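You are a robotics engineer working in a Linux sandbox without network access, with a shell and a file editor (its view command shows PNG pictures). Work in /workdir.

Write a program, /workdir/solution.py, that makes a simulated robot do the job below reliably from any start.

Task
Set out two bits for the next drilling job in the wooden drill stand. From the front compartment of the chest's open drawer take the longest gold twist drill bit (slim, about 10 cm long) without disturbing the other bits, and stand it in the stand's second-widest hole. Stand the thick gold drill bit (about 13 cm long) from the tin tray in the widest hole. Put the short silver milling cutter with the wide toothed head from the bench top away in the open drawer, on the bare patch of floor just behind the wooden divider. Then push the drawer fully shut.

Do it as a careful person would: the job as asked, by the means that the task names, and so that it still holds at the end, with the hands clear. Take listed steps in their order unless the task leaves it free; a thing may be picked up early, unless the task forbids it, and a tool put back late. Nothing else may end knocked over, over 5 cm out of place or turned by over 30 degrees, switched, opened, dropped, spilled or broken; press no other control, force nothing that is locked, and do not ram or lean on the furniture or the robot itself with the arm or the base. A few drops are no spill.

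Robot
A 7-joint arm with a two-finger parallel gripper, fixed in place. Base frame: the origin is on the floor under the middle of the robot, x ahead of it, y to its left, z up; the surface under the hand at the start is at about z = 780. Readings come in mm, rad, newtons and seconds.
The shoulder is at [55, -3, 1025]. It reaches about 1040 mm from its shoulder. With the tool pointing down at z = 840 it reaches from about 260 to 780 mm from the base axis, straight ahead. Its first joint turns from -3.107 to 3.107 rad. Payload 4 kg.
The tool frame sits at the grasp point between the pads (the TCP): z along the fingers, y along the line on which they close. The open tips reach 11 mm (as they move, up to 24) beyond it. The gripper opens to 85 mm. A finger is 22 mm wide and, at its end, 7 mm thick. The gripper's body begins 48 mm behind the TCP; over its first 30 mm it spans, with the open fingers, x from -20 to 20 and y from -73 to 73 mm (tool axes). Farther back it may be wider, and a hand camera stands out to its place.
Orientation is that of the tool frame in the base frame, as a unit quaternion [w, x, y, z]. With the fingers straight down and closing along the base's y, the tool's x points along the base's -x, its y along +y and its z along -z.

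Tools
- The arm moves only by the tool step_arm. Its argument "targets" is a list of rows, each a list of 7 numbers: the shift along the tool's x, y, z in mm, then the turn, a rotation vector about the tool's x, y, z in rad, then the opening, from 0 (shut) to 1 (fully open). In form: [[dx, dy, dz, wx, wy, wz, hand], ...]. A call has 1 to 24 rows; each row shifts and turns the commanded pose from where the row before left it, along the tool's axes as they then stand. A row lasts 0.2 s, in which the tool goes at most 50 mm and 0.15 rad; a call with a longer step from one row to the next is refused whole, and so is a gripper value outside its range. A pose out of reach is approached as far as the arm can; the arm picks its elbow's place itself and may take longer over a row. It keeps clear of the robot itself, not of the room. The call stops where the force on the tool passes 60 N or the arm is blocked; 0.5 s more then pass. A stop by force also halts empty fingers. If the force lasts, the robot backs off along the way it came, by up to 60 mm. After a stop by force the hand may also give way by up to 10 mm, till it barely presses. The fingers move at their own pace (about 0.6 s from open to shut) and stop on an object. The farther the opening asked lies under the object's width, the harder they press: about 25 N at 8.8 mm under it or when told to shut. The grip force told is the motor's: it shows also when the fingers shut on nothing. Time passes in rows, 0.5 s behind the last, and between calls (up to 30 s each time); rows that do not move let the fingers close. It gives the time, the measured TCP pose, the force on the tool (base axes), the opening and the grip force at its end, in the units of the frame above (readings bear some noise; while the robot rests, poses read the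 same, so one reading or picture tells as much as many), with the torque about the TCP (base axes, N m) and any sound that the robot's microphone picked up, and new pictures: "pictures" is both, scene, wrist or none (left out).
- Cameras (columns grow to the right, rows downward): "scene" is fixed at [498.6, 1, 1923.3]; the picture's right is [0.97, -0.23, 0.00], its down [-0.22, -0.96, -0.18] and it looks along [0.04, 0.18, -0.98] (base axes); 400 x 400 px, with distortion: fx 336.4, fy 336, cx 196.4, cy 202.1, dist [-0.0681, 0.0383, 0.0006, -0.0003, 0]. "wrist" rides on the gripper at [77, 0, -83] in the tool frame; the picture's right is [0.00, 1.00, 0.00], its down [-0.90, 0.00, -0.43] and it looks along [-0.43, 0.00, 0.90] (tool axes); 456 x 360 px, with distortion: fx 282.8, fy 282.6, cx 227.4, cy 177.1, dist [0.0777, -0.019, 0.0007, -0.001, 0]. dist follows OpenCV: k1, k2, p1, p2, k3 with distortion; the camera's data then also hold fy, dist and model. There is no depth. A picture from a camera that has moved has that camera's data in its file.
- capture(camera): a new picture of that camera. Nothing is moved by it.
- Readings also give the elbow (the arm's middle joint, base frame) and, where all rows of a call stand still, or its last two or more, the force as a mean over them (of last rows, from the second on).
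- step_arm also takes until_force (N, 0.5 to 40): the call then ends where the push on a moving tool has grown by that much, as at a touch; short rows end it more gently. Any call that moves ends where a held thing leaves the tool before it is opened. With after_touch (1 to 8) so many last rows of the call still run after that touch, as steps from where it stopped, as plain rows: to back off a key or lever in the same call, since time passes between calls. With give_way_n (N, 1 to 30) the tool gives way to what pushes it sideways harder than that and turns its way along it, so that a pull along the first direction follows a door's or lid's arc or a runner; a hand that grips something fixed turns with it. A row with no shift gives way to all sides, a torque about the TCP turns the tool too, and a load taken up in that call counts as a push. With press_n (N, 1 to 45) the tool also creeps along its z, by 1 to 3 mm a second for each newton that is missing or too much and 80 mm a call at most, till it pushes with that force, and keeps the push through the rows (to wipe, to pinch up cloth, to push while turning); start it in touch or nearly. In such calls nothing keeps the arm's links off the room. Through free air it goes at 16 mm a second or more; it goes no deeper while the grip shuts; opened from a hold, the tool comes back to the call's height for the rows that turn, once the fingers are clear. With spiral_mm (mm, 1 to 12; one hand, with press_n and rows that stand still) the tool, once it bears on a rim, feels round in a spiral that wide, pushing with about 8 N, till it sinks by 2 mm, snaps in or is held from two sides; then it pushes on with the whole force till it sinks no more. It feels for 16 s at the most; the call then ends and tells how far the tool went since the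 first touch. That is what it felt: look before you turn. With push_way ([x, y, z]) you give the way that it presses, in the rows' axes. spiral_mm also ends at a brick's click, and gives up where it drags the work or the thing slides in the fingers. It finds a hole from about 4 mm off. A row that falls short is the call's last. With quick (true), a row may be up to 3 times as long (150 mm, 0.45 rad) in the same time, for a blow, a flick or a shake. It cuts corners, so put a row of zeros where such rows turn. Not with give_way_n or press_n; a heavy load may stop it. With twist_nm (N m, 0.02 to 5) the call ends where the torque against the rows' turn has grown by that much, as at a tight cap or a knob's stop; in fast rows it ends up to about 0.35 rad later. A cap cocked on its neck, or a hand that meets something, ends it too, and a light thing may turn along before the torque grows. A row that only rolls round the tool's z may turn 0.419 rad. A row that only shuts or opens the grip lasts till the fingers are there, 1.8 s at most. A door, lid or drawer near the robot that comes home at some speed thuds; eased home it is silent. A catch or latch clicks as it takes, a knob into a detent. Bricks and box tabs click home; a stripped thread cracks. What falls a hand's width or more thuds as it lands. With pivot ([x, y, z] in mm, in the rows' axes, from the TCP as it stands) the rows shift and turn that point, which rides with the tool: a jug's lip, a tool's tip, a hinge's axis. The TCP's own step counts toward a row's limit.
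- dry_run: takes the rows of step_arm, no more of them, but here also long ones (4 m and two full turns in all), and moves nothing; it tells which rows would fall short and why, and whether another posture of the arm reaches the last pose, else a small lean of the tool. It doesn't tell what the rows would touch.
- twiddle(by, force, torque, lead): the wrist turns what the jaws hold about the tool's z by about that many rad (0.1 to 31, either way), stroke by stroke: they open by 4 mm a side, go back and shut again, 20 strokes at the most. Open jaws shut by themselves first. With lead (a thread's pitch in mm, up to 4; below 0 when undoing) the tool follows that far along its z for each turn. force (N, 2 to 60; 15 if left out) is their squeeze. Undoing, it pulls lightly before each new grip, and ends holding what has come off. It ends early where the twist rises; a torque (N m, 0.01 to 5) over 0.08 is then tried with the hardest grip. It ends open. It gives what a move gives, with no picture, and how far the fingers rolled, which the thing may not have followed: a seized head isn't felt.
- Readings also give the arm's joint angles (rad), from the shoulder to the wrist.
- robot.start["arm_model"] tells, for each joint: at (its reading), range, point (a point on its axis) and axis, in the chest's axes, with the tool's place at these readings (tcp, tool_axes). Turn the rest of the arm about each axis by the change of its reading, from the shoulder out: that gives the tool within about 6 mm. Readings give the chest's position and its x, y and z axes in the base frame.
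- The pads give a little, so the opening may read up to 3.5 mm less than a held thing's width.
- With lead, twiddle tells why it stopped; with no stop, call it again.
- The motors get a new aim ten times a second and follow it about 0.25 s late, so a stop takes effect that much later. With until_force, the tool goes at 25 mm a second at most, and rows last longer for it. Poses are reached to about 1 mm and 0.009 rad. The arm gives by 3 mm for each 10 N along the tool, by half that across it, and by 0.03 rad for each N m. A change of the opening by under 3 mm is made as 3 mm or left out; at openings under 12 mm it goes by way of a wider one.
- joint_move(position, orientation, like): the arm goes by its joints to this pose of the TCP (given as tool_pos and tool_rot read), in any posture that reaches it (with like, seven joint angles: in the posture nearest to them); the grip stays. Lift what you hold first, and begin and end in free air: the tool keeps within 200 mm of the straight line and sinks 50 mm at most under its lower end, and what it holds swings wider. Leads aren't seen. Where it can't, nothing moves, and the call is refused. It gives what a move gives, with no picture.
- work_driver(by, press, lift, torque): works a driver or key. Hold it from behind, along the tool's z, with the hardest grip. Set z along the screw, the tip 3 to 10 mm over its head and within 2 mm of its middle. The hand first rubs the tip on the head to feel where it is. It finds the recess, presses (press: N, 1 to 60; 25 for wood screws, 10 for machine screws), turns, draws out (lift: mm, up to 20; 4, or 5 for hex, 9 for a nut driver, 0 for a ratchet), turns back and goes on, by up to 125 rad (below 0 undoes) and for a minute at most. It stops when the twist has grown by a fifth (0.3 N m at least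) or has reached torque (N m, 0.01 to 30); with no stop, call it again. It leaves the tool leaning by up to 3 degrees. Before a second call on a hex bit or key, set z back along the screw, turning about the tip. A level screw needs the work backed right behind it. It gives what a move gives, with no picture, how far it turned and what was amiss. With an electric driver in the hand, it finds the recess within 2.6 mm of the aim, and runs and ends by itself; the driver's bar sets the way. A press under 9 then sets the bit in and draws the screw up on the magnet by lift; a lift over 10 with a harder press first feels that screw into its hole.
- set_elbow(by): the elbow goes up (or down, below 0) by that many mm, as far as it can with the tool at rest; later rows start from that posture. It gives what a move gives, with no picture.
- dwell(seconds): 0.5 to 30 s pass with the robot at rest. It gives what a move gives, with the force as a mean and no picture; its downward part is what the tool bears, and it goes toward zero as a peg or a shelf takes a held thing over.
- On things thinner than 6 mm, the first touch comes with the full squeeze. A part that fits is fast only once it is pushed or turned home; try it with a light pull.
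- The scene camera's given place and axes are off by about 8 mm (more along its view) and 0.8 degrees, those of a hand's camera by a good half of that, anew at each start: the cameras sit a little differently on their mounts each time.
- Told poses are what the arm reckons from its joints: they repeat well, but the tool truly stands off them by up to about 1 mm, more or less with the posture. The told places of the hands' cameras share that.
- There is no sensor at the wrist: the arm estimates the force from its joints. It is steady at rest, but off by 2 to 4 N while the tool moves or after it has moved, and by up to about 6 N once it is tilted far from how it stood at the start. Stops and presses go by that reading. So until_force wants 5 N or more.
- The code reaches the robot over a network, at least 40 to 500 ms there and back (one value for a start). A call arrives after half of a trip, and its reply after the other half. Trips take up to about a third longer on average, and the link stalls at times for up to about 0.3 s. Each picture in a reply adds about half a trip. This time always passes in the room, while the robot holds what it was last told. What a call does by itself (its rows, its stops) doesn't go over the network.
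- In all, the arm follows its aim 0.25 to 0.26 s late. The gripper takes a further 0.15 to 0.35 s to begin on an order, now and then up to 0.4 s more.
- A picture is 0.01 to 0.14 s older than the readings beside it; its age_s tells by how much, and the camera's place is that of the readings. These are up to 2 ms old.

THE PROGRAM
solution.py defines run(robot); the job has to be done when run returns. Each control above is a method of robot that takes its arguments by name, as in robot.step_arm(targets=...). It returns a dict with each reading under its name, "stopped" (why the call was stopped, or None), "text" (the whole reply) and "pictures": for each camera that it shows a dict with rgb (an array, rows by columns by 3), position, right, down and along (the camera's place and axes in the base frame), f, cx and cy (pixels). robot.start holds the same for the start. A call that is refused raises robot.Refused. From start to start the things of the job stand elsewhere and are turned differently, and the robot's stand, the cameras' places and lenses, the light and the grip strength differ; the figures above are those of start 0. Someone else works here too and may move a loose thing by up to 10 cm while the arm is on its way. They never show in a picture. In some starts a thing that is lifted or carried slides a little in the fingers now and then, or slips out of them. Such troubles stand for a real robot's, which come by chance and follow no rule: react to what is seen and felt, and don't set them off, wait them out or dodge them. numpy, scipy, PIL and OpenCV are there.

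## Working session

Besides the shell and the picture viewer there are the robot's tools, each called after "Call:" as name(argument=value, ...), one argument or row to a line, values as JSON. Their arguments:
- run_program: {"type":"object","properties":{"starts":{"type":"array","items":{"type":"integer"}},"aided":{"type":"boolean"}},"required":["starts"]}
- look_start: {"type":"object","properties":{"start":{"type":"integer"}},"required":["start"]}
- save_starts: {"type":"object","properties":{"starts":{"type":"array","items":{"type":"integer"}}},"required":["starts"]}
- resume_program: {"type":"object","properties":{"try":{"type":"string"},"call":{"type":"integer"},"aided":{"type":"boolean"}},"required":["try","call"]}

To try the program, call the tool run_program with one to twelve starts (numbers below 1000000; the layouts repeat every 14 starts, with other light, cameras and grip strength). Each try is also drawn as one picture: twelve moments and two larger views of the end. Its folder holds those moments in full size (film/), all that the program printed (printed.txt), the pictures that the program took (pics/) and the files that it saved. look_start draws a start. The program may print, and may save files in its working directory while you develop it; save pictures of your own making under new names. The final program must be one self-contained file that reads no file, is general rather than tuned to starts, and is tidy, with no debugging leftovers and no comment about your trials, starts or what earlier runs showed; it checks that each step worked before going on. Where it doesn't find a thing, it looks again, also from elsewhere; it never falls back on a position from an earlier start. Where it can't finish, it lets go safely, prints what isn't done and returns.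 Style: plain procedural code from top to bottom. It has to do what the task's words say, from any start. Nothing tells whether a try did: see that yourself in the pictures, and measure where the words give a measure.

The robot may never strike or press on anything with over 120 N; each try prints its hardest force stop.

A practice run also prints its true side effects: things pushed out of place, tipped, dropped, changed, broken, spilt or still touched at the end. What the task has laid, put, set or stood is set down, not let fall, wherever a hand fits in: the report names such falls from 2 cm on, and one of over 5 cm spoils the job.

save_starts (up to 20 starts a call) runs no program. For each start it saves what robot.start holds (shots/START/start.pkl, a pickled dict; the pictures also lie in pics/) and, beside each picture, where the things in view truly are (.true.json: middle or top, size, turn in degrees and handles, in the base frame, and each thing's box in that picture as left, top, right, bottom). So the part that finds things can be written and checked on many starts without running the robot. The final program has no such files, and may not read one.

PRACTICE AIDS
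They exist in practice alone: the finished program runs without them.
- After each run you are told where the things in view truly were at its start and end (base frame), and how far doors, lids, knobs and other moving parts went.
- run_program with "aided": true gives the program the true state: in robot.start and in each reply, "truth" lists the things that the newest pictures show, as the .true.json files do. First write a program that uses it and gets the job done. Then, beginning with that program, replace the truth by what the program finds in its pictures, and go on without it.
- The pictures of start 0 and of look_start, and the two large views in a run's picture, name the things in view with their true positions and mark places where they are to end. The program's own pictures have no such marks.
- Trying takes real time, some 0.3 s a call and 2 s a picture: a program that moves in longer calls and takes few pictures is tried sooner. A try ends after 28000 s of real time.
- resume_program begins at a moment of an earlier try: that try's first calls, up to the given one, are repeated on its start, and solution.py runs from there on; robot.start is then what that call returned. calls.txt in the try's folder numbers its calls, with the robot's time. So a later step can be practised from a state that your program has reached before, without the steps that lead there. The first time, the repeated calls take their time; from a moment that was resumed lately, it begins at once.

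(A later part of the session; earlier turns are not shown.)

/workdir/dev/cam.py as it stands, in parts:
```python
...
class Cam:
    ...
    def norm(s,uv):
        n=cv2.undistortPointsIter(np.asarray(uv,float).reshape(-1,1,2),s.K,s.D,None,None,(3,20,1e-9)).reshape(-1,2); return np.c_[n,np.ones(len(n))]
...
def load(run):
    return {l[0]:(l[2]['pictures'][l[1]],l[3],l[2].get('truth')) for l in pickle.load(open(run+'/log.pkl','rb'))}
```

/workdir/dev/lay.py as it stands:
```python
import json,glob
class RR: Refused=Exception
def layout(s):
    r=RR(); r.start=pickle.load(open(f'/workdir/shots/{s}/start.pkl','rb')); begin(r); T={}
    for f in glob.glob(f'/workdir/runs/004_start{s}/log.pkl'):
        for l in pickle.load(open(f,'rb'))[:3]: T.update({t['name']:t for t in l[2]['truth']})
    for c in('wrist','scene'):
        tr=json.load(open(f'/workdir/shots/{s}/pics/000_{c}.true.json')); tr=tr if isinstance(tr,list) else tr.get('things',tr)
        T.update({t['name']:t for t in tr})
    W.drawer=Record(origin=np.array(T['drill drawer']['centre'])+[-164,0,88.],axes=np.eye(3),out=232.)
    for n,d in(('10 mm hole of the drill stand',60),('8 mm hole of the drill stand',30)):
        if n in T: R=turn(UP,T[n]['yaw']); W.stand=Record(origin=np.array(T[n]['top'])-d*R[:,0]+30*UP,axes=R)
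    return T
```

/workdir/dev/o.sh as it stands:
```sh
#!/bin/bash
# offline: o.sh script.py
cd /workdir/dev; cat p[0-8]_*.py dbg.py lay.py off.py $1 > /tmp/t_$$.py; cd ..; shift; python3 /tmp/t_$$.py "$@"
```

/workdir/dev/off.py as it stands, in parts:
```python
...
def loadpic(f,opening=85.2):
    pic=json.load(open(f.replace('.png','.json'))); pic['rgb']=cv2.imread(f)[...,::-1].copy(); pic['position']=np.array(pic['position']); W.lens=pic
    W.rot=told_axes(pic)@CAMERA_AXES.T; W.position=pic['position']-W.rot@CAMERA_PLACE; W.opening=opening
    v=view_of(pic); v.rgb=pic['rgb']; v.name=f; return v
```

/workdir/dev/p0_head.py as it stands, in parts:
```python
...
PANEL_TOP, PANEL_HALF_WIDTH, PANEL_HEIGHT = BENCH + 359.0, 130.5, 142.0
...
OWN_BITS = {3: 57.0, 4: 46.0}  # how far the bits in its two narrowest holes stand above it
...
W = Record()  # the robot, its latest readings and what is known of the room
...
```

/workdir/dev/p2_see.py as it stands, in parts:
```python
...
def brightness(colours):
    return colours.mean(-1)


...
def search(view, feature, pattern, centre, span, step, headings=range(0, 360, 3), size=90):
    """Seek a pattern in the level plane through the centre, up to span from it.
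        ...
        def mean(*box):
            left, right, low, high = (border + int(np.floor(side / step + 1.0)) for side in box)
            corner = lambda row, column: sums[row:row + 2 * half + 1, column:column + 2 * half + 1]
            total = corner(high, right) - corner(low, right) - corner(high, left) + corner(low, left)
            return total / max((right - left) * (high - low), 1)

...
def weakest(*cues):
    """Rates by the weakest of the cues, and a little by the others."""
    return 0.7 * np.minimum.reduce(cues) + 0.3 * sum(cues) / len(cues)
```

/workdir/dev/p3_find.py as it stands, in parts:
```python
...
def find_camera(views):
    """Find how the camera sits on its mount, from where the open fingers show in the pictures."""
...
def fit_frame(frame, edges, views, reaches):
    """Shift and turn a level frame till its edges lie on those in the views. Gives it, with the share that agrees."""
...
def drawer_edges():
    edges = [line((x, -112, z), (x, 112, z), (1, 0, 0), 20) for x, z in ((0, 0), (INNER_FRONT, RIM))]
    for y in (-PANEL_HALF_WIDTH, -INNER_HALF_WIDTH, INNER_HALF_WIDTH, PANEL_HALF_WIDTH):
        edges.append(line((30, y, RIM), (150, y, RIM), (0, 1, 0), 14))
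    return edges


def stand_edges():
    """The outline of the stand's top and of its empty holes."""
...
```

View /workdir/dev/tmp.png

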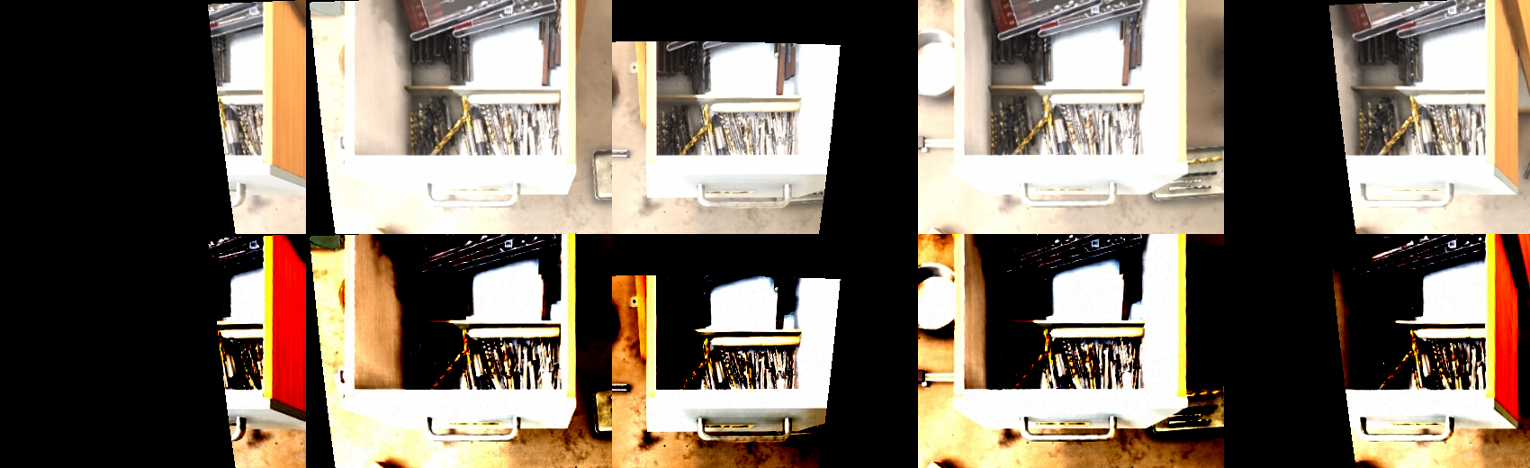

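```bash
cd /workdir; cat > dev/t47.py <<'E'
import os,sys,re
def paleness(colours): return 0.5*brightness(colours-np.log(282-np.exp(colours)))
DR={0:(475,200),1:(475,250),2:(475,200),3:(475,250),4:(475,200),5:(475,250),6:(475,150),7:(475,150),8:(525,150),9:(475,250),10:(475,100),11:(525,150),12:(525,150),13:(525,250)}
runs={}
for run in sorted(glob.glob('/workdir/runs/0[2-5]*_start*')):
    n=int(os.path.basename(run)[:3])
    if len(glob.glob(run+'/pics/*_wrist.png'))>=7 and n>=29 and n not in(39,51,52,53,54,57): runs[int(run.split('start')[1])]=run
for s,run in sorted(runs.items())[int(sys.argv[1])::2]:
    W.drawer=None; W.held=None; W.standing=dict(OWN_BITS)
    views=[loadpic(f) for f in sorted(glob.glob(run+'/pics/*_wrist.png'))[1:4]]; find_camera(views)
    out=[]
    for feat in (brightness,paleness):
        fs=[search(v,feat,drawer_pattern,np.array([520,v.origin[1],PANEL_TOP]),200,1.5,range(-16,17),145) for v in views]
        ok=[np.linalg.norm(f.origin[:2]-DR[s%14])<12 for f in fs]
        best=max(fs,key=lambda f:f.score); share=max(fit_frame(best,drawer_edges(),[v],(4,2))[1] for v in views)
        out+=[max([f.score for f,o in zip(fs,ok) if o],default=0),max([f.score for f,o in zip(fs,ok) if not o],default=0),share]
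        fs=[search(v,feat,stand_pattern,np.array([410,v.origin[1],820.]),250,2.5) for v in views[2:]]
        out+=[fs[0].score,fit_frame(fs[0],stand_edges(),[views[2]],(4,2,1.5))[1]]
    print(s,*['%.2f'%x for x in out],flush=True)
E
(dev/o.sh t47.py 0 > /tmp/a0.txt &  dev/o.sh t47.py 1 > /tmp/a1.txt; wait); python3 - <<'E'
import numpy as np
A=np.array([list(map(float,l.split())) for f in('/tmp/a0.txt','/tmp/a1.txt') for l in open(f)])
np.set_printoptions(precision=2,suppress=True,linewidth=200); print(len(A))
for k,n in enumerate(['true','false','share','stand','sshare']*2): print(n,np.percentile(A[:,k+1],[0,2,10,50,90,100]))
for k in (1,6,9,10,8): print('lowest by',k); print(A[np.argsort(A[:,k])[:3]])
E
```

```text
96
true [0.   0.18 0.24 0.27 0.33 0.39]
false [0.07 0.08 0.09 0.1  0.12 0.15]
share [0.51 0.67 0.81 0.93 1.   1.  ]
stand [0.36 0.47 0.58 0.67 0.74 0.81]
sshare [0.93 0.96 1.   1.   1.   1.  ]
true [0.   0.31 0.37 0.4  0.4  0.4 ]
false [0.08 0.09 0.1  0.12 0.17 0.27]
share [0.23 0.27 0.43 0.89 1.   1.  ]
stand [0.8  0.85 0.93 1.21 1.38 1.49]
sshare [0.93 0.96 1.   1.   1.   1.  ]
lowest by 1
[[8415.      0.      0.11    0.51    0.36    1.      0.      0.19    0.68    0.93    1.  ]
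 [4202.      0.16    0.07    0.67    0.41    0.93    0.4     0.17    0.71    1.19    0.93]
 [7002.      0.18    0.1     0.96    0.63    1.      0.4     0.16    0.58    1.43    1.  ]]
lowest by 6
[[8415.      0.      0.11    0.51    0.36    1.      0.      0.19    0.68    0.93    1.  ]
 [4212.      0.26    0.1     0.96    0.63    1.      0.31    0.1     0.9     1.02    1.  ]
 [ 320.      0.25    0.09    0.82    0.61    1.      0.31    0.11    0.82    1.18    1.  ]]
lowest by 9
[[5602.      0.33    0.09    1.      0.66    1.      0.4     0.08    1.      0.8     1.  ]
 [ 104.      0.27    0.12    0.92    0.59    1.      0.4     0.14    0.92    0.85    1.  ]
 [   9.      0.26    0.09    0.83    0.64    1.      0.33    0.1     0.93    0.85    1.  ]]
lowest by 10
[[4202.      0.16    0.07    0.67    0.41    0.93    0.4     0.17    0.71    1.19    0.93]
 [ 310.      0.27    0.1     0.81    0.48    0.93    0.4     0.18    0.76    1.29    0.93]
 [ 308.      0.31    0.1     0.95    0.66    0.96    0.4     0.13    0.9     1.26    0.96]]
lowest by 8
[[ 10.     0.31   0.1    0.93   0.71   1.     0.4    0.12   0.23   1.39   1.  ]
 [309.     0.23   0.09   0.95   0.57   1.     0.4    0.13   0.26   1.35   1.  ]
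 [107.     0.26   0.1    0.96   0.66   1.     0.4    0.15   0.27   1.39   1.  ]]
```

```bash
cd /workdir; cat > dev/t48.py <<'E'
import os,sys,re
def paleness(colours): return 0.5*brightness(colours-np.log(282-np.exp(colours)))
def whiteness(colours): return paleness(colours.min(-1,keepdims=True))
DR={0:(475,200),1:(475,250),2:(475,200),3:(475,250),4:(475,200),5:(475,250),6:(475,150),7:(475,150),8:(525,150),9:(475,250),10:(475,100),11:(525,150),12:(525,150),13:(525,250)}
runs={}
for run in sorted(glob.glob('/workdir/runs/0[2-5]*_start*')):
    n=int(os.path.basename(run)[:3])
    if len(glob.glob(run+'/pics/*_wrist.png'))>=7 and n>=29 and n not in(39,51,52,53,54,57): runs[int(run.split('start')[1])]=run
def cues_of(mean):
    cues=[]
    for s in (-1,1):
        half, rim, outside = sorted((0, 115 * s)), sorted((121 * s, 129 * s)), sorted((132 * s, 140 * s))
        top = mean(1, 21, *half)
        cues += [top - mean(-9, -1, *half), top - mean(24, 34, *half), mean(5, 120, *rim) - mean(5, 120, *outside)]
    return cues
def soft(c,k): return np.tanh(np.array(c)/k)
P={'old':lambda c:weakest(*np.minimum(c,0.4)),
   'wk':lambda c:weakest(*soft(c,0.4)),
   'mean.2':lambda c:soft(c,0.2).mean(0),
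   'mean.4':lambda c:soft(c,0.4).mean(0),
   'mix':lambda c:0.7*soft(c,0.3).mean(0)+0.3*soft(c,0.3).min(0)}
res={}
for s,run in sorted(runs.items())[int(sys.argv[1])::2]:
    W.drawer=None; W.held=None; W.standing=dict(OWN_BITS)
    fs=sorted(glob.glob(run+'/pics/*_wrist.png'))
    views=[loadpic(f) for f in fs[1:4]]; find_camera(views)
    for fn,feat in (('b',brightness),('p',paleness),('w',whiteness)):
        best={k:[-9,-9,0] for k in P}
        for v in views:
            store=[]
            def pat(mean):
                store.append(np.array(cues_of(mean))); return store[-1][0]
            c=np.array([520,v.origin[1],PANEL_TOP]); search(v,feat,pat,c,200,1.5,[0],145)
            C=store[0]; n=C.shape[1]//2; X,Y=np.meshgrid(c[0]+1.5*np.arange(-n,n+1),c[1]+1.5*np.arange(-n,n+1))
            d=np.hypot(X-DR[s%14][0],Y-DR[s%14][1])
            for k,f in P.items():
                S=f(C)
                if (d<12).any() and S[d<12].max()>best[k][0]:
                    best[k][0]=S[d<12].max()
                    if s==8415 and k=='mix': print(fn,v.origin,C[:,(S==S[d<12].max())][:,0])
                best[k][1]=max(best[k][1],S[d>15].max())
        for k in P: res.setdefault((fn,k),[]).append((s,*best[k][:2]))
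pickle.dump(res,open(f'/tmp/r{sys.argv[1]}.pkl','wb'))
E
(dev/o.sh t48.py 0 &  dev/o.sh t48.py 1; wait); python3 - <<'E'
import numpy as np,pickle
np.set_printoptions(precision=2,suppress=True,linewidth=200)
a,b=[pickle.load(open(f'/tmp/r{i}.pkl','rb')) for i in(0,1)]
for k in a:
    A=np.array(a[k]+b[k]); m=A[:,1]-A[:,2]; o=np.argsort(m)
    print(k,'true min/med',A[:,1].min().round(2),np.median(A[:,1]).round(2),'false max',A[:,2].max().round(2),'margins',[(int(A[i,0]),round(float(m[i]),2)) for i in o[:3]],'med',np.median(m).round(2))
E
```

```text
b [ 380.47  149.76 1329.9 ] [0.   0.25 0.43 0.   0.59 0.03]
p [ 380.47  149.76 1329.9 ] [0.09 0.43 0.73 0.05 0.9  0.18]
w [ 380.47  149.76 1329.9 ] [0.11 0.48 0.74 0.09 1.   0.36]
('b', 'old') true min/med 0.06 0.27 false max 0.2 margins [(8415, -0.05), (4202, 0.02), (4211, 0.02)] med 0.12
('b', 'wk') true min/med 0.13 0.6 false max 0.46 margins [(8415, -0.14), (4202, 0.04), (4211, 0.04)] med 0.25
('b', 'mean.2') true min/med 0.5 0.94 false max 0.87 margins [(8415, -0.14), (4211, 0.06), (8, 0.06)] med 0.13
('b', 'mean.4') true min/med 0.39 0.77 false max 0.71 margins [(8415, -0.03), (4211, 0.08), (4202, 0.08)] med 0.16
('b', 'mix') true min/med 0.31 0.79 false max 0.67 margins [(8415, -0.11), (4211, 0.06), (4202, 0.08)] med 0.22
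('p', 'old') true min/med 0.11 0.4 false max 0.37 margins [(8415, -0.06), (4211, -0.0), (8422, 0.03)] med 0.2
('p', 'wk') true min/med 0.27 0.88 false max 0.76 margins [(8415, -0.15), (4211, -0.0), (8422, 0.06)] med 0.42
('p', 'mean.2') true min/med 0.76 1.0 false max 0.99 margins [(8415, -0.08), (4211, 0.0), (8422, 0.01)] med 0.09
('p', 'mean.4') true min/med 0.61 0.95 false max 0.91 margins [(8415, -0.02), (4211, 0.02), (8422, 0.03)] med 0.15
('p', 'mix') true min/med 0.5 0.97 false max 0.91 margins [(8415, -0.12), (4211, 0.0), (8422, 0.04)] med 0.26
('w', 'old') true min/med 0.16 0.29 false max 0.38 margins [(5608, -0.16), (12, -0.15), (5611, -0.14)] med 0.09
('w', 'wk') true min/med 0.37 0.64 false max 0.79 margins [(12, -0.29), (8, -0.27), (5611, -0.26)] med 0.19
('w', 'mean.2') true min/med 0.81 0.97 false max 0.99 margins [(8, -0.08), (12, -0.07), (316, -0.06)] med 0.06
('w', 'mean.4') true min/med 0.66 0.87 false max 0.94 margins [(8425, -0.06), (12, -0.06), (8, -0.05)] med 0.07
('w', 'mix') true min/med 0.6 0.84 false max 0.93 margins [(12, -0.18), (8, -0.17), (5611, -0.15)] med 0.13
```

```bash
cd /workdir; cmp solution.py dev/final_v4.py && echo same; wc -l solution.py dev/p*.py; ls runs | tail -15; cat dev/o.sh; cat dev/t48.py
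```

```text
same
  1674 solution.py
   116 dev/p0_head.py
   363 dev/p1_arm.py
   194 dev/p2_see.py
   361 dev/p3_find.py
   665 dev/p4_job.py
    45 dev/plane.py
  3418 total
056_start5604
056_start5605
057_start5611
058_start8412
058_start8413
058_start8414
058_start8415
058_start8416
058_start8417
058_start8418
058_start8419
058_start8420
058_start8421
058_start8422
058_start8425
#!/bin/bash
# offline: o.sh script.py
cd /workdir/dev; cat p[0-8]_*.py dbg.py lay.py off.py $1 > /tmp/t_$$.py; cd ..; shift; python3 /tmp/t_$$.py "$@"
import os,sys,re
def paleness(colours): return 0.5*brightness(colours-np.log(282-np.exp(colours)))
def whiteness(colours): return paleness(colours.min(-1,keepdims=True))
DR={0:(475,200),1:(475,250),2:(475,200),3:(475,250),4:(475,200),5:(475,250),6:(475,150),7:(475,150),8:(525,150),9:(475,250),10:(475,100),11:(525,150),12:(525,150),13:(525,250)}
runs={}
for run in sorted(glob.glob('/workdir/runs/0[2-5]*_start*')):
    n=int(os.path.basename(run)[:3])
    if len(glob.glob(run+'/pics/*_wrist.png'))>=7 and n>=29 and n not in(39,51,52,53,54,57): runs[int(run.split('start')[1])]=run
def cues_of(mean):
    cues=[]
    for s in (-1,1):
        half, rim, outside = sorted((0, 115 * s)), sorted((121 * s, 129 * s)), sorted((132 * s, 140 * s))
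        top = mean(1, 21, *half)
        cues += [top - mean(-9, -1, *half), top - mean(24, 34, *half), mean(5, 120, *rim) - mean(5, 120, *outside)]
    return cues
def soft(c,k): return np.tanh(np.array(c)/k)
P={'old':lambda c:weakest(*np.minimum(c,0.4)),
   'wk':lambda c:weakest(*soft(c,0.4)),
   'mean.2':lambda c:soft(c,0.2).mean(0),
   'mean.4':lambda c:soft(c,0.4).mean(0),
   'mix':lambda c:0.7*soft(c,0.3).mean(0)+0.3*soft(c,0.3).min(0)}
res={}
for s,run in sorted(runs.items())[int(sys.argv[1])::2]:
    W.drawer=None; W.held=None; W.standing=dict(OWN_BITS)
    fs=sorted(glob.glob(run+'/pics/*_wrist.png'))
    views=[loadpic(f) for f in fs[1:4]]; find_camera(views)
    for fn,feat in (('b',brightness),('p',paleness),('w',whiteness)):
        best={k:[-9,-9,0] for k in P}
        for v in views:
            store=[]
            def pat(mean):
                store.append(np.array(cues_of(mean))); return store[-1][0]
            c=np.array([520,v.origin[1],PANEL_TOP]); search(v,feat,pat,c,200,1.5,[0],145)
            C=store[0]; n=C.shape[1]//2; X,Y=np.meshgrid(c[0]+1.5*np.arange(-n,n+1),c[1]+1.5*np.arange(-n,n+1))
            d=np.hypot(X-DR[s%14][0],Y-DR[s%14][1])
            for k,f in P.items():
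                S=f(C)
                if (d<12).any() and S[d<12].max()>best[k][0]:
                    best[k][0]=S[d<12].max()
                    if s==8415 and k=='mix': print(fn,v.origin,C[:,(S==S[d<12].max())][:,0])
                best[k][1]=max(best[k][1],S[d>15].max())
        for k in P: res.setdefault((fn,k),[]).append((s,*best[k][:2]))
pickle.dump(res,open(f'/tmp/r{sys.argv[1]}.pkl','wb'))
```

```bash
cd /workdir; cat dev/p0_head.py; cat dev/p2_see.py
```

```text
"""Set two drill bits in the stand, put the cutter away in the drawer and shut the drawer.

Lengths are in mm and, unless a name says otherwise, in the robot's base frame. A pose is a
pair (position of the TCP, rotation matrix of the tool). Everything is found with the hand camera.
"""
import heapq
import itertools
from types import SimpleNamespace as Record

import cv2
import numpy as np
from scipy.ndimage import binary_closing, distance_transform_edt, gaussian_filter, map_coordinates
from scipy.optimize import least_squares
from scipy.spatial.transform import Rotation

UP = np.array([0.0, 0.0, 1.0])
BASE = Record(origin=np.zeros(3), axes=np.eye(3))
BENCH, BENCH_EDGE = 780.0, 190.0

# The hand, in the tool frame.
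CAMERA_PLACE = np.array([77.0, 0.0, -83.0])
CAMERA_AXES = np.array([[0.0, -0.90296, -0.42972], [1.0, 0.0, 0.0], [0.0, -0.42972, 0.90296]])
FULL_OPENING = 85.0
FINGER_HALF_WIDTH = 11.0
PAD_END = np.array([-11.0, 0.0, -13.0])  # past this point the camera sees through a wider gap between the shut fingers

# The drawer, in its own frame: origin at the middle of the front panel's upper outer edge,
# x into the drawer, y to the left, z up.
PANEL_TOP, PANEL_HALF_WIDTH, PANEL_HEIGHT = BENCH + 359.0, 130.5, 142.0
INNER_FRONT, INNER_HALF_WIDTH, RIM, FLOOR = 22.0, 120.0, -4.0, -134.0
DEPTHS, ACROSS = np.arange(90.0, 250.0), np.arange(-112.0, 113.0)  # the part of its floor that is mapped

# The stand: a block with a row of five holes.
STAND_LENGTH, STAND_WIDTH, STAND_HEIGHT = 150.0, 50.0, 40.0
HOLE_PITCH, HOLE_DEPTH, HOLE_RADII = 30.0, 30.0, (5.25, 4.25, 3.45)
OWN_BITS = {3: 57.0, 4: 46.0}  # how far the bits in its two narrowest holes stand above it
HOVER = 20.0  # how high over the stand a bit's butt hangs while the camera looks past it
ENTRY_LEAN = 15.0  # degrees by which a bit leans while its butt finds the hole

# The things to move. Lengths along them count from the butt, the end of the shank; a thing's frame
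# has its origin in its middle and x towards its tip or head. A bit is gold from its collar to its point.
# The fingers come with an opening of jaws and reach down to depth below its axis. Where something is in
# their way at grip_at, they try the other slides: places so much nearer to the butt.
SLIM = Record(name="slim gold bit", length=95.0, radius=3.4, girth=4.0, collar=23.6, point=94.3,
              grip_at=55.0, slides=(0, -22, 22, 42, -30), jaws=17.0, depth=3.5,
              hole=1, least_score=0.33, gold_widths=(5.1, 7.6))
THICK = Record(name="thick gold bit", length=133.0, radius=5.0, girth=5.5, collar=47.5, point=131.5,
               grip_at=60.0, slides=(0, -30, 28, 46, -56), jaws=22.0, depth=3.2,
               hole=0, least_score=0.28, gold_widths=(7.3, 12.0))
CUTTER = Record(name="milling cutter", length=68.0, radius=6.0, girth=10.0,
                grip_at=33.0, slides=(0, 20, -10), jaws=26.0, depth=5.0, least_score=0.21)
BUTT_ROUNDING = 1.0  # by so much the outline of a butt falls short of the shank's radius

W = Record()  # the robot, its latest readings and what is known of the room


class Failed(Exception):
    """A step did not work."""


class NoRoom(Failed):
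    """The arm cannot get there, or not clear of the room."""


# ---------------------------------------------------------------- geometry

def unit(v):
    return v / np.linalg.norm(v, axis=-1, keepdims=True)


def turn(axis, degrees):
    return Rotation.from_rotvec(np.radians(degrees) * np.asarray(axis, float)).as_matrix()


def rotation_vector(matrix):
    return Rotation.from_matrix(matrix).as_rotvec()


def heading_of(v):
    return np.degrees(np.arctan2(v[1], v[0]))


def level(heading):
    return turn(UP, heading)[:, 0]


def attitude(heading, lean=0.0, side=0.0):
    """Fingers down and camera towards the heading; lean swings the fingers that way, side across it."""
    return turn(UP, heading) @ np.diag([1.0, -1.0, -1.0]) @ turn([1, 0, 0], side) @ turn([0, 1, 0], lean)


def tip_reach(opening):
    """How far the fingertips stand beyond the TCP; they swing on an arc as they close."""
    return -32.5 + np.sqrt(57.0 ** 2 - (opening / 2 - 5.8) ** 2)


def to_base(frame, local):
    return frame.origin + np.asarray(local, float) @ frame.axes.T


def to_local(frame, points):
    return (np.asarray(points, float) - frame.origin) @ frame.axes


def coincide(frame, other, distance, cosine):
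    """Whether two frames lie within that distance, with their x axes that nearly alike."""
    return np.linalg.norm(frame.origin - other.origin) < distance and frame.axes[:, 0] @ other.axes[:, 0] > cosine


def in_drawer(point):
    return point[2] > PANEL_TOP + FLOOR - 20


def hole_place(hole):
    """Where a hole, counted from the widest, lies in the stand's frame."""
    return np.array([(2 - hole) * HOLE_PITCH, 0.0, 0.0])

# ---------------------------------------------------------------- pictures

def look():
    """A picture from the hand camera at rest, as logarithms of its colours, with the hand's pose."""
    return view_of(note(W.robot.step_arm(targets=still_rows(3), pictures="wrist"))["pictures"]["wrist"])


def view_of(picture):
    colours = np.log(picture["rgb"].astype(np.float32) + 12)
    return Record(colours=colours, origin=W.position, axes=W.rot, opening=W.opening, held=W.held)


def camera_in_hand():
    return CAMERA_PLACE + W.mount[:3]


def camera_of(view):
    """Place and axes of the camera, with the correction for how it sits on its mount."""
    axes = CAMERA_AXES @ Rotation.from_rotvec(np.radians(W.mount[3:])).as_matrix()
    return to_base(view, camera_in_hand()), view.axes @ axes


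def project(view, points):
    """Pixels (column, row) of points; those far outside the field of view land off the picture."""
    place, axes = camera_of(view)
    local = (points - place) @ axes
    depth = np.maximum(local[..., 2], 0.7 * np.hypot(local[..., 0], local[..., 1]) + 1e-6)
    x, y = local[..., 0] / depth, local[..., 1] / depth
    k1, k2, p1, p2, k3 = W.lens["dist"]
    r = x * x + y * y
    gain = 1 + r * (k1 + r * (k2 + r * k3))
    return np.stack([W.lens["cx"] + W.lens["f"] * (x * gain + 2 * p1 * x * y + p2 * (r + 2 * x * x)),
                     W.lens["cy"] + W.lens["fy"] * (y * gain + 2 * p2 * x * y + p1 * (r + 2 * y * y))], -1)


def sample(image, pixels):
    flat = pixels.reshape(-1, 2)[:, ::-1].T
    layers = [map_coordinates(layer, flat, order=1, mode="nearest") for layer in np.atleast_3d(image).transpose(2, 0, 1)]
    return np.stack(layers, -1).reshape(pixels.shape[:-1] + image.shape[2:])


def free_of_hand(view, pixels):
    """Whether the pixels lie in the picture and show neither the hand nor what it holds."""
    half, reach, parts = view.opening / 2, tip_reach(view.opening), []
    for s in (-1, 1):
        finger = ((half - 1, reach + 1), (half + 8, reach + 1), (half + 15, reach - 8), (half + 15, -15), (half - 1, -15))
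        link = ((half + 2, reach - 36), (half + 20, reach - 36), (20, -70), (72, -70))
        parts += [[(x, s * y, z) for x in (-wide, wide) for y, z in outline] for wide, outline in ((12, finger), (17, link))]
    if view.held is not None:
        ends = view.held.butt + np.outer((0, view.held.kind.length + 10), view.held.along)
        parts.append([end + (0, s * (view.held.kind.girth + 1), 0) for end in ends for s in (-1, 1)])
    mask = np.ones(W.lens["rgb"].shape[:2], np.uint8)
    for part in parts:
        cv2.fillConvexPoly(mask, cv2.convexHull(project(view, to_base(view, part)).astype(np.int32)), 0)
    mask[:2] = mask[-2:] = mask[:, :2] = mask[:, -2:] = 0
    return sample(mask, pixels) > 0


def edge_marks(view, points, outward, reach, polarity=0):
    """Seek the edges that lie at the points, within so many pixels across them.

    outward holds, per point, the edge's tangent and a direction across it. With polarity 1 the
    picture has to get brighter that way; with 0 any change of colour counts.
    Gives the pixels of the edges, their normals and their strengths.
    """
    pixels = project(view, points)
    tangent = unit(project(view, points + 0.1 * outward[:, 0]) - pixels)
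    normal = tangent[:, ::-1] * [1, -1]
    normal *= np.sign(((project(view, points + 0.1 * outward[:, 1]) - pixels) * normal).sum(1))[:, None]
    offsets = np.arange(-reach, reach + 0.01, 0.125)
    probe = pixels[:, None] + offsets[:, None] * normal[:, None]
    smooth = np.exp(gaussian_filter(view.colours, (0.7, 0.7, 0)))
    beyond, before = sample(smooth, probe + 0.8 * normal[:, None]), sample(smooth, probe - 0.8 * normal[:, None])
    change = (beyond - before) / (beyond + before).mean(1, keepdims=True)
    strength = polarity * change.mean(-1) if polarity else np.linalg.norm(change, axis=-1) / np.sqrt(3)
    best = gaussian_filter(strength, (0, 2), mode="nearest").argmax(1)
    inside = (best > 0) & (best < len(offsets) - 1)
    return pixels + offsets[best, None] * normal, normal, strength[np.arange(len(best)), best] * inside


def fit_edges(model, values, reaches, spread):
    """Adjust the values so that the model's edges lie on those in the pictures.

    model(values) lists (view, points, outward, polarity); spread tells how far each value may stray.
    Gives the values and the share of the edge points that agree.
    """
    first = values = np.array(values, float)
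    for reach in reaches:
        marks = [edge_marks(*edge[:3], reach, edge[3]) for edge in model(values)]
        weight = np.minimum(np.concatenate([strength for _, _, strength in marks]).clip(0) / 0.05, 1)

        def misfit(trial):
            across = [((project(view, points) - found) * normal).sum(1)
                      for (view, points, _, _), (found, normal, _) in zip(model(trial), marks)]
            return np.r_[np.concatenate(across) * weight / (0.12 * reach), (trial - first) / spread]

        result = least_squares(misfit, values, loss="soft_l1", max_nfev=30)
        values = result.x
    return values, np.mean((weight > 0.4) & (np.abs(result.fun[:len(weight)]) * 0.12 * reach < 0.8))


def circle(centre, radius, across, along, angles):
    """Edge points of a circle in the plane of two directions, with their tangents and outward directions."""
    c, s = np.cos(np.radians(angles))[:, None], np.sin(np.radians(angles))[:, None]
    outward = c * across + s * along
    return centre + radius * outward, np.stack([c * along - s * across, outward], 1)


def line(start, end, across, count):
    """Edge points of a straight line, with their tangents and a direction across it."""
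    start, end = np.array(start, float), np.array(end, float)
    return np.linspace(start, end, count), np.tile([unit(end - start), across], (count, 1, 1))


def placed(frame, edges):
    """Edges given in a frame, as one edge in the base frame."""
    points, outward = (np.concatenate(part) for part in zip(*edges))
    return to_base(frame, points), outward @ frame.axes.T


def in_sight(view, points):
    """Whether the points show in the picture, hidden neither by the hand nor by the chest."""
    seen = free_of_hand(view, project(view, points))
    bottom = [] if W.drawer is None else [(W.drawer, (0, -130, -PANEL_HEIGHT), (600, 130, FLOOR - 2))]
    for frame, low, high in chest_boxes(hollow=True) + bottom:
        eye = to_local(frame, camera_of(view)[0])
        way = to_local(frame, points) - eye + 1e-9
        near, far = (np.array(low) - eye) / way, (np.array(high) - eye) / way
        first, last = np.minimum(near, far).max(-1), np.maximum(near, far).min(-1)
        seen &= (first > last) | (first > 0.99) | (last < 0)
    return seen


def top_view(view, frame, xs, ys, z):
    """The picture as it lies on a plane of the frame, a row per y, and where it is of use."""
    x, y = np.meshgrid(xs, ys)
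    points = to_base(frame, np.stack([x, y, 0 * x + z], -1))
    return sample(view.colours, project(view, points)), in_sight(view, points)


def brightness(colours):
    return colours.mean(-1)


def warmth(colours):
    return colours[..., 0] - colours[..., 2]


def steeliness(colours, step):
    """High for bare steel, which is bright, cool and full of glints; step is the size of a pixel."""
    grey = brightness(colours)
    return grey - 1.5 * warmth(colours) + 2.5 * np.sqrt(np.hypot(*np.gradient(grey, step)))


def goldness(colours, most=0.9):
    """High for gold, but not for orange wood, red paint or green plastic."""
    return np.minimum(warmth(colours), 4 * colours[..., 1] - 2 * colours[..., 0] - 2 * colours[..., 2]).clip(-0.2, most)


def search(view, feature, pattern, centre, span, step, headings=range(0, 360, 3), size=90):
    """Seek a pattern in the level plane through the centre, up to span from it.

    pattern(mean) rates a place by the means of the feature in boxes (x from, x to, y from, y to)
    that reach up to size from it. Gives the best place as a frame, with its score.
    """
    border, half = int(size / step) + 1, int(span / step)
    grid = np.arange(-half - border, half + border + 1) * step
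    colours, usable = top_view(view, Record(origin=centre, axes=BASE.axes), grid, grid, 0.0)
    best = Record(score=-np.inf)
    if usable.sum() < 20:
        return best
    image = feature(colours)
    image = np.where(usable, image - np.median(image[usable]), 0).astype(np.float32)
    for heading in headings:
        rotation = cv2.getRotationMatrix2D((half + border,) * 2, float(heading), 1.0)
        sums = cv2.integral(cv2.warpAffine(image, rotation, image.shape), sdepth=cv2.CV_32F)

        def mean(*box):
            left, right, low, high = (border + int(np.floor(side / step + 1.0)) for side in box)
            corner = lambda row, column: sums[row:row + 2 * half + 1, column:column + 2 * half + 1]
            total = corner(high, right) - corner(low, right) - corner(high, left) + corner(low, left)
            return total / max((right - left) * (high - low), 1)

        _, score, _, place = cv2.minMaxLoc(pattern(mean))
        if score > best.score:
            axes = turn(UP, heading)
            best = Record(score=score, origin=centre + axes[:, :2] @ (np.array(place) - half) * step, axes=axes)
    return best


def weakest(*cues):
    """Rates by the weakest of the cues, and a little by the others."""
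    return 0.7 * np.minimum.reduce(cues) + 0.3 * sum(cues) / len(cues)
```

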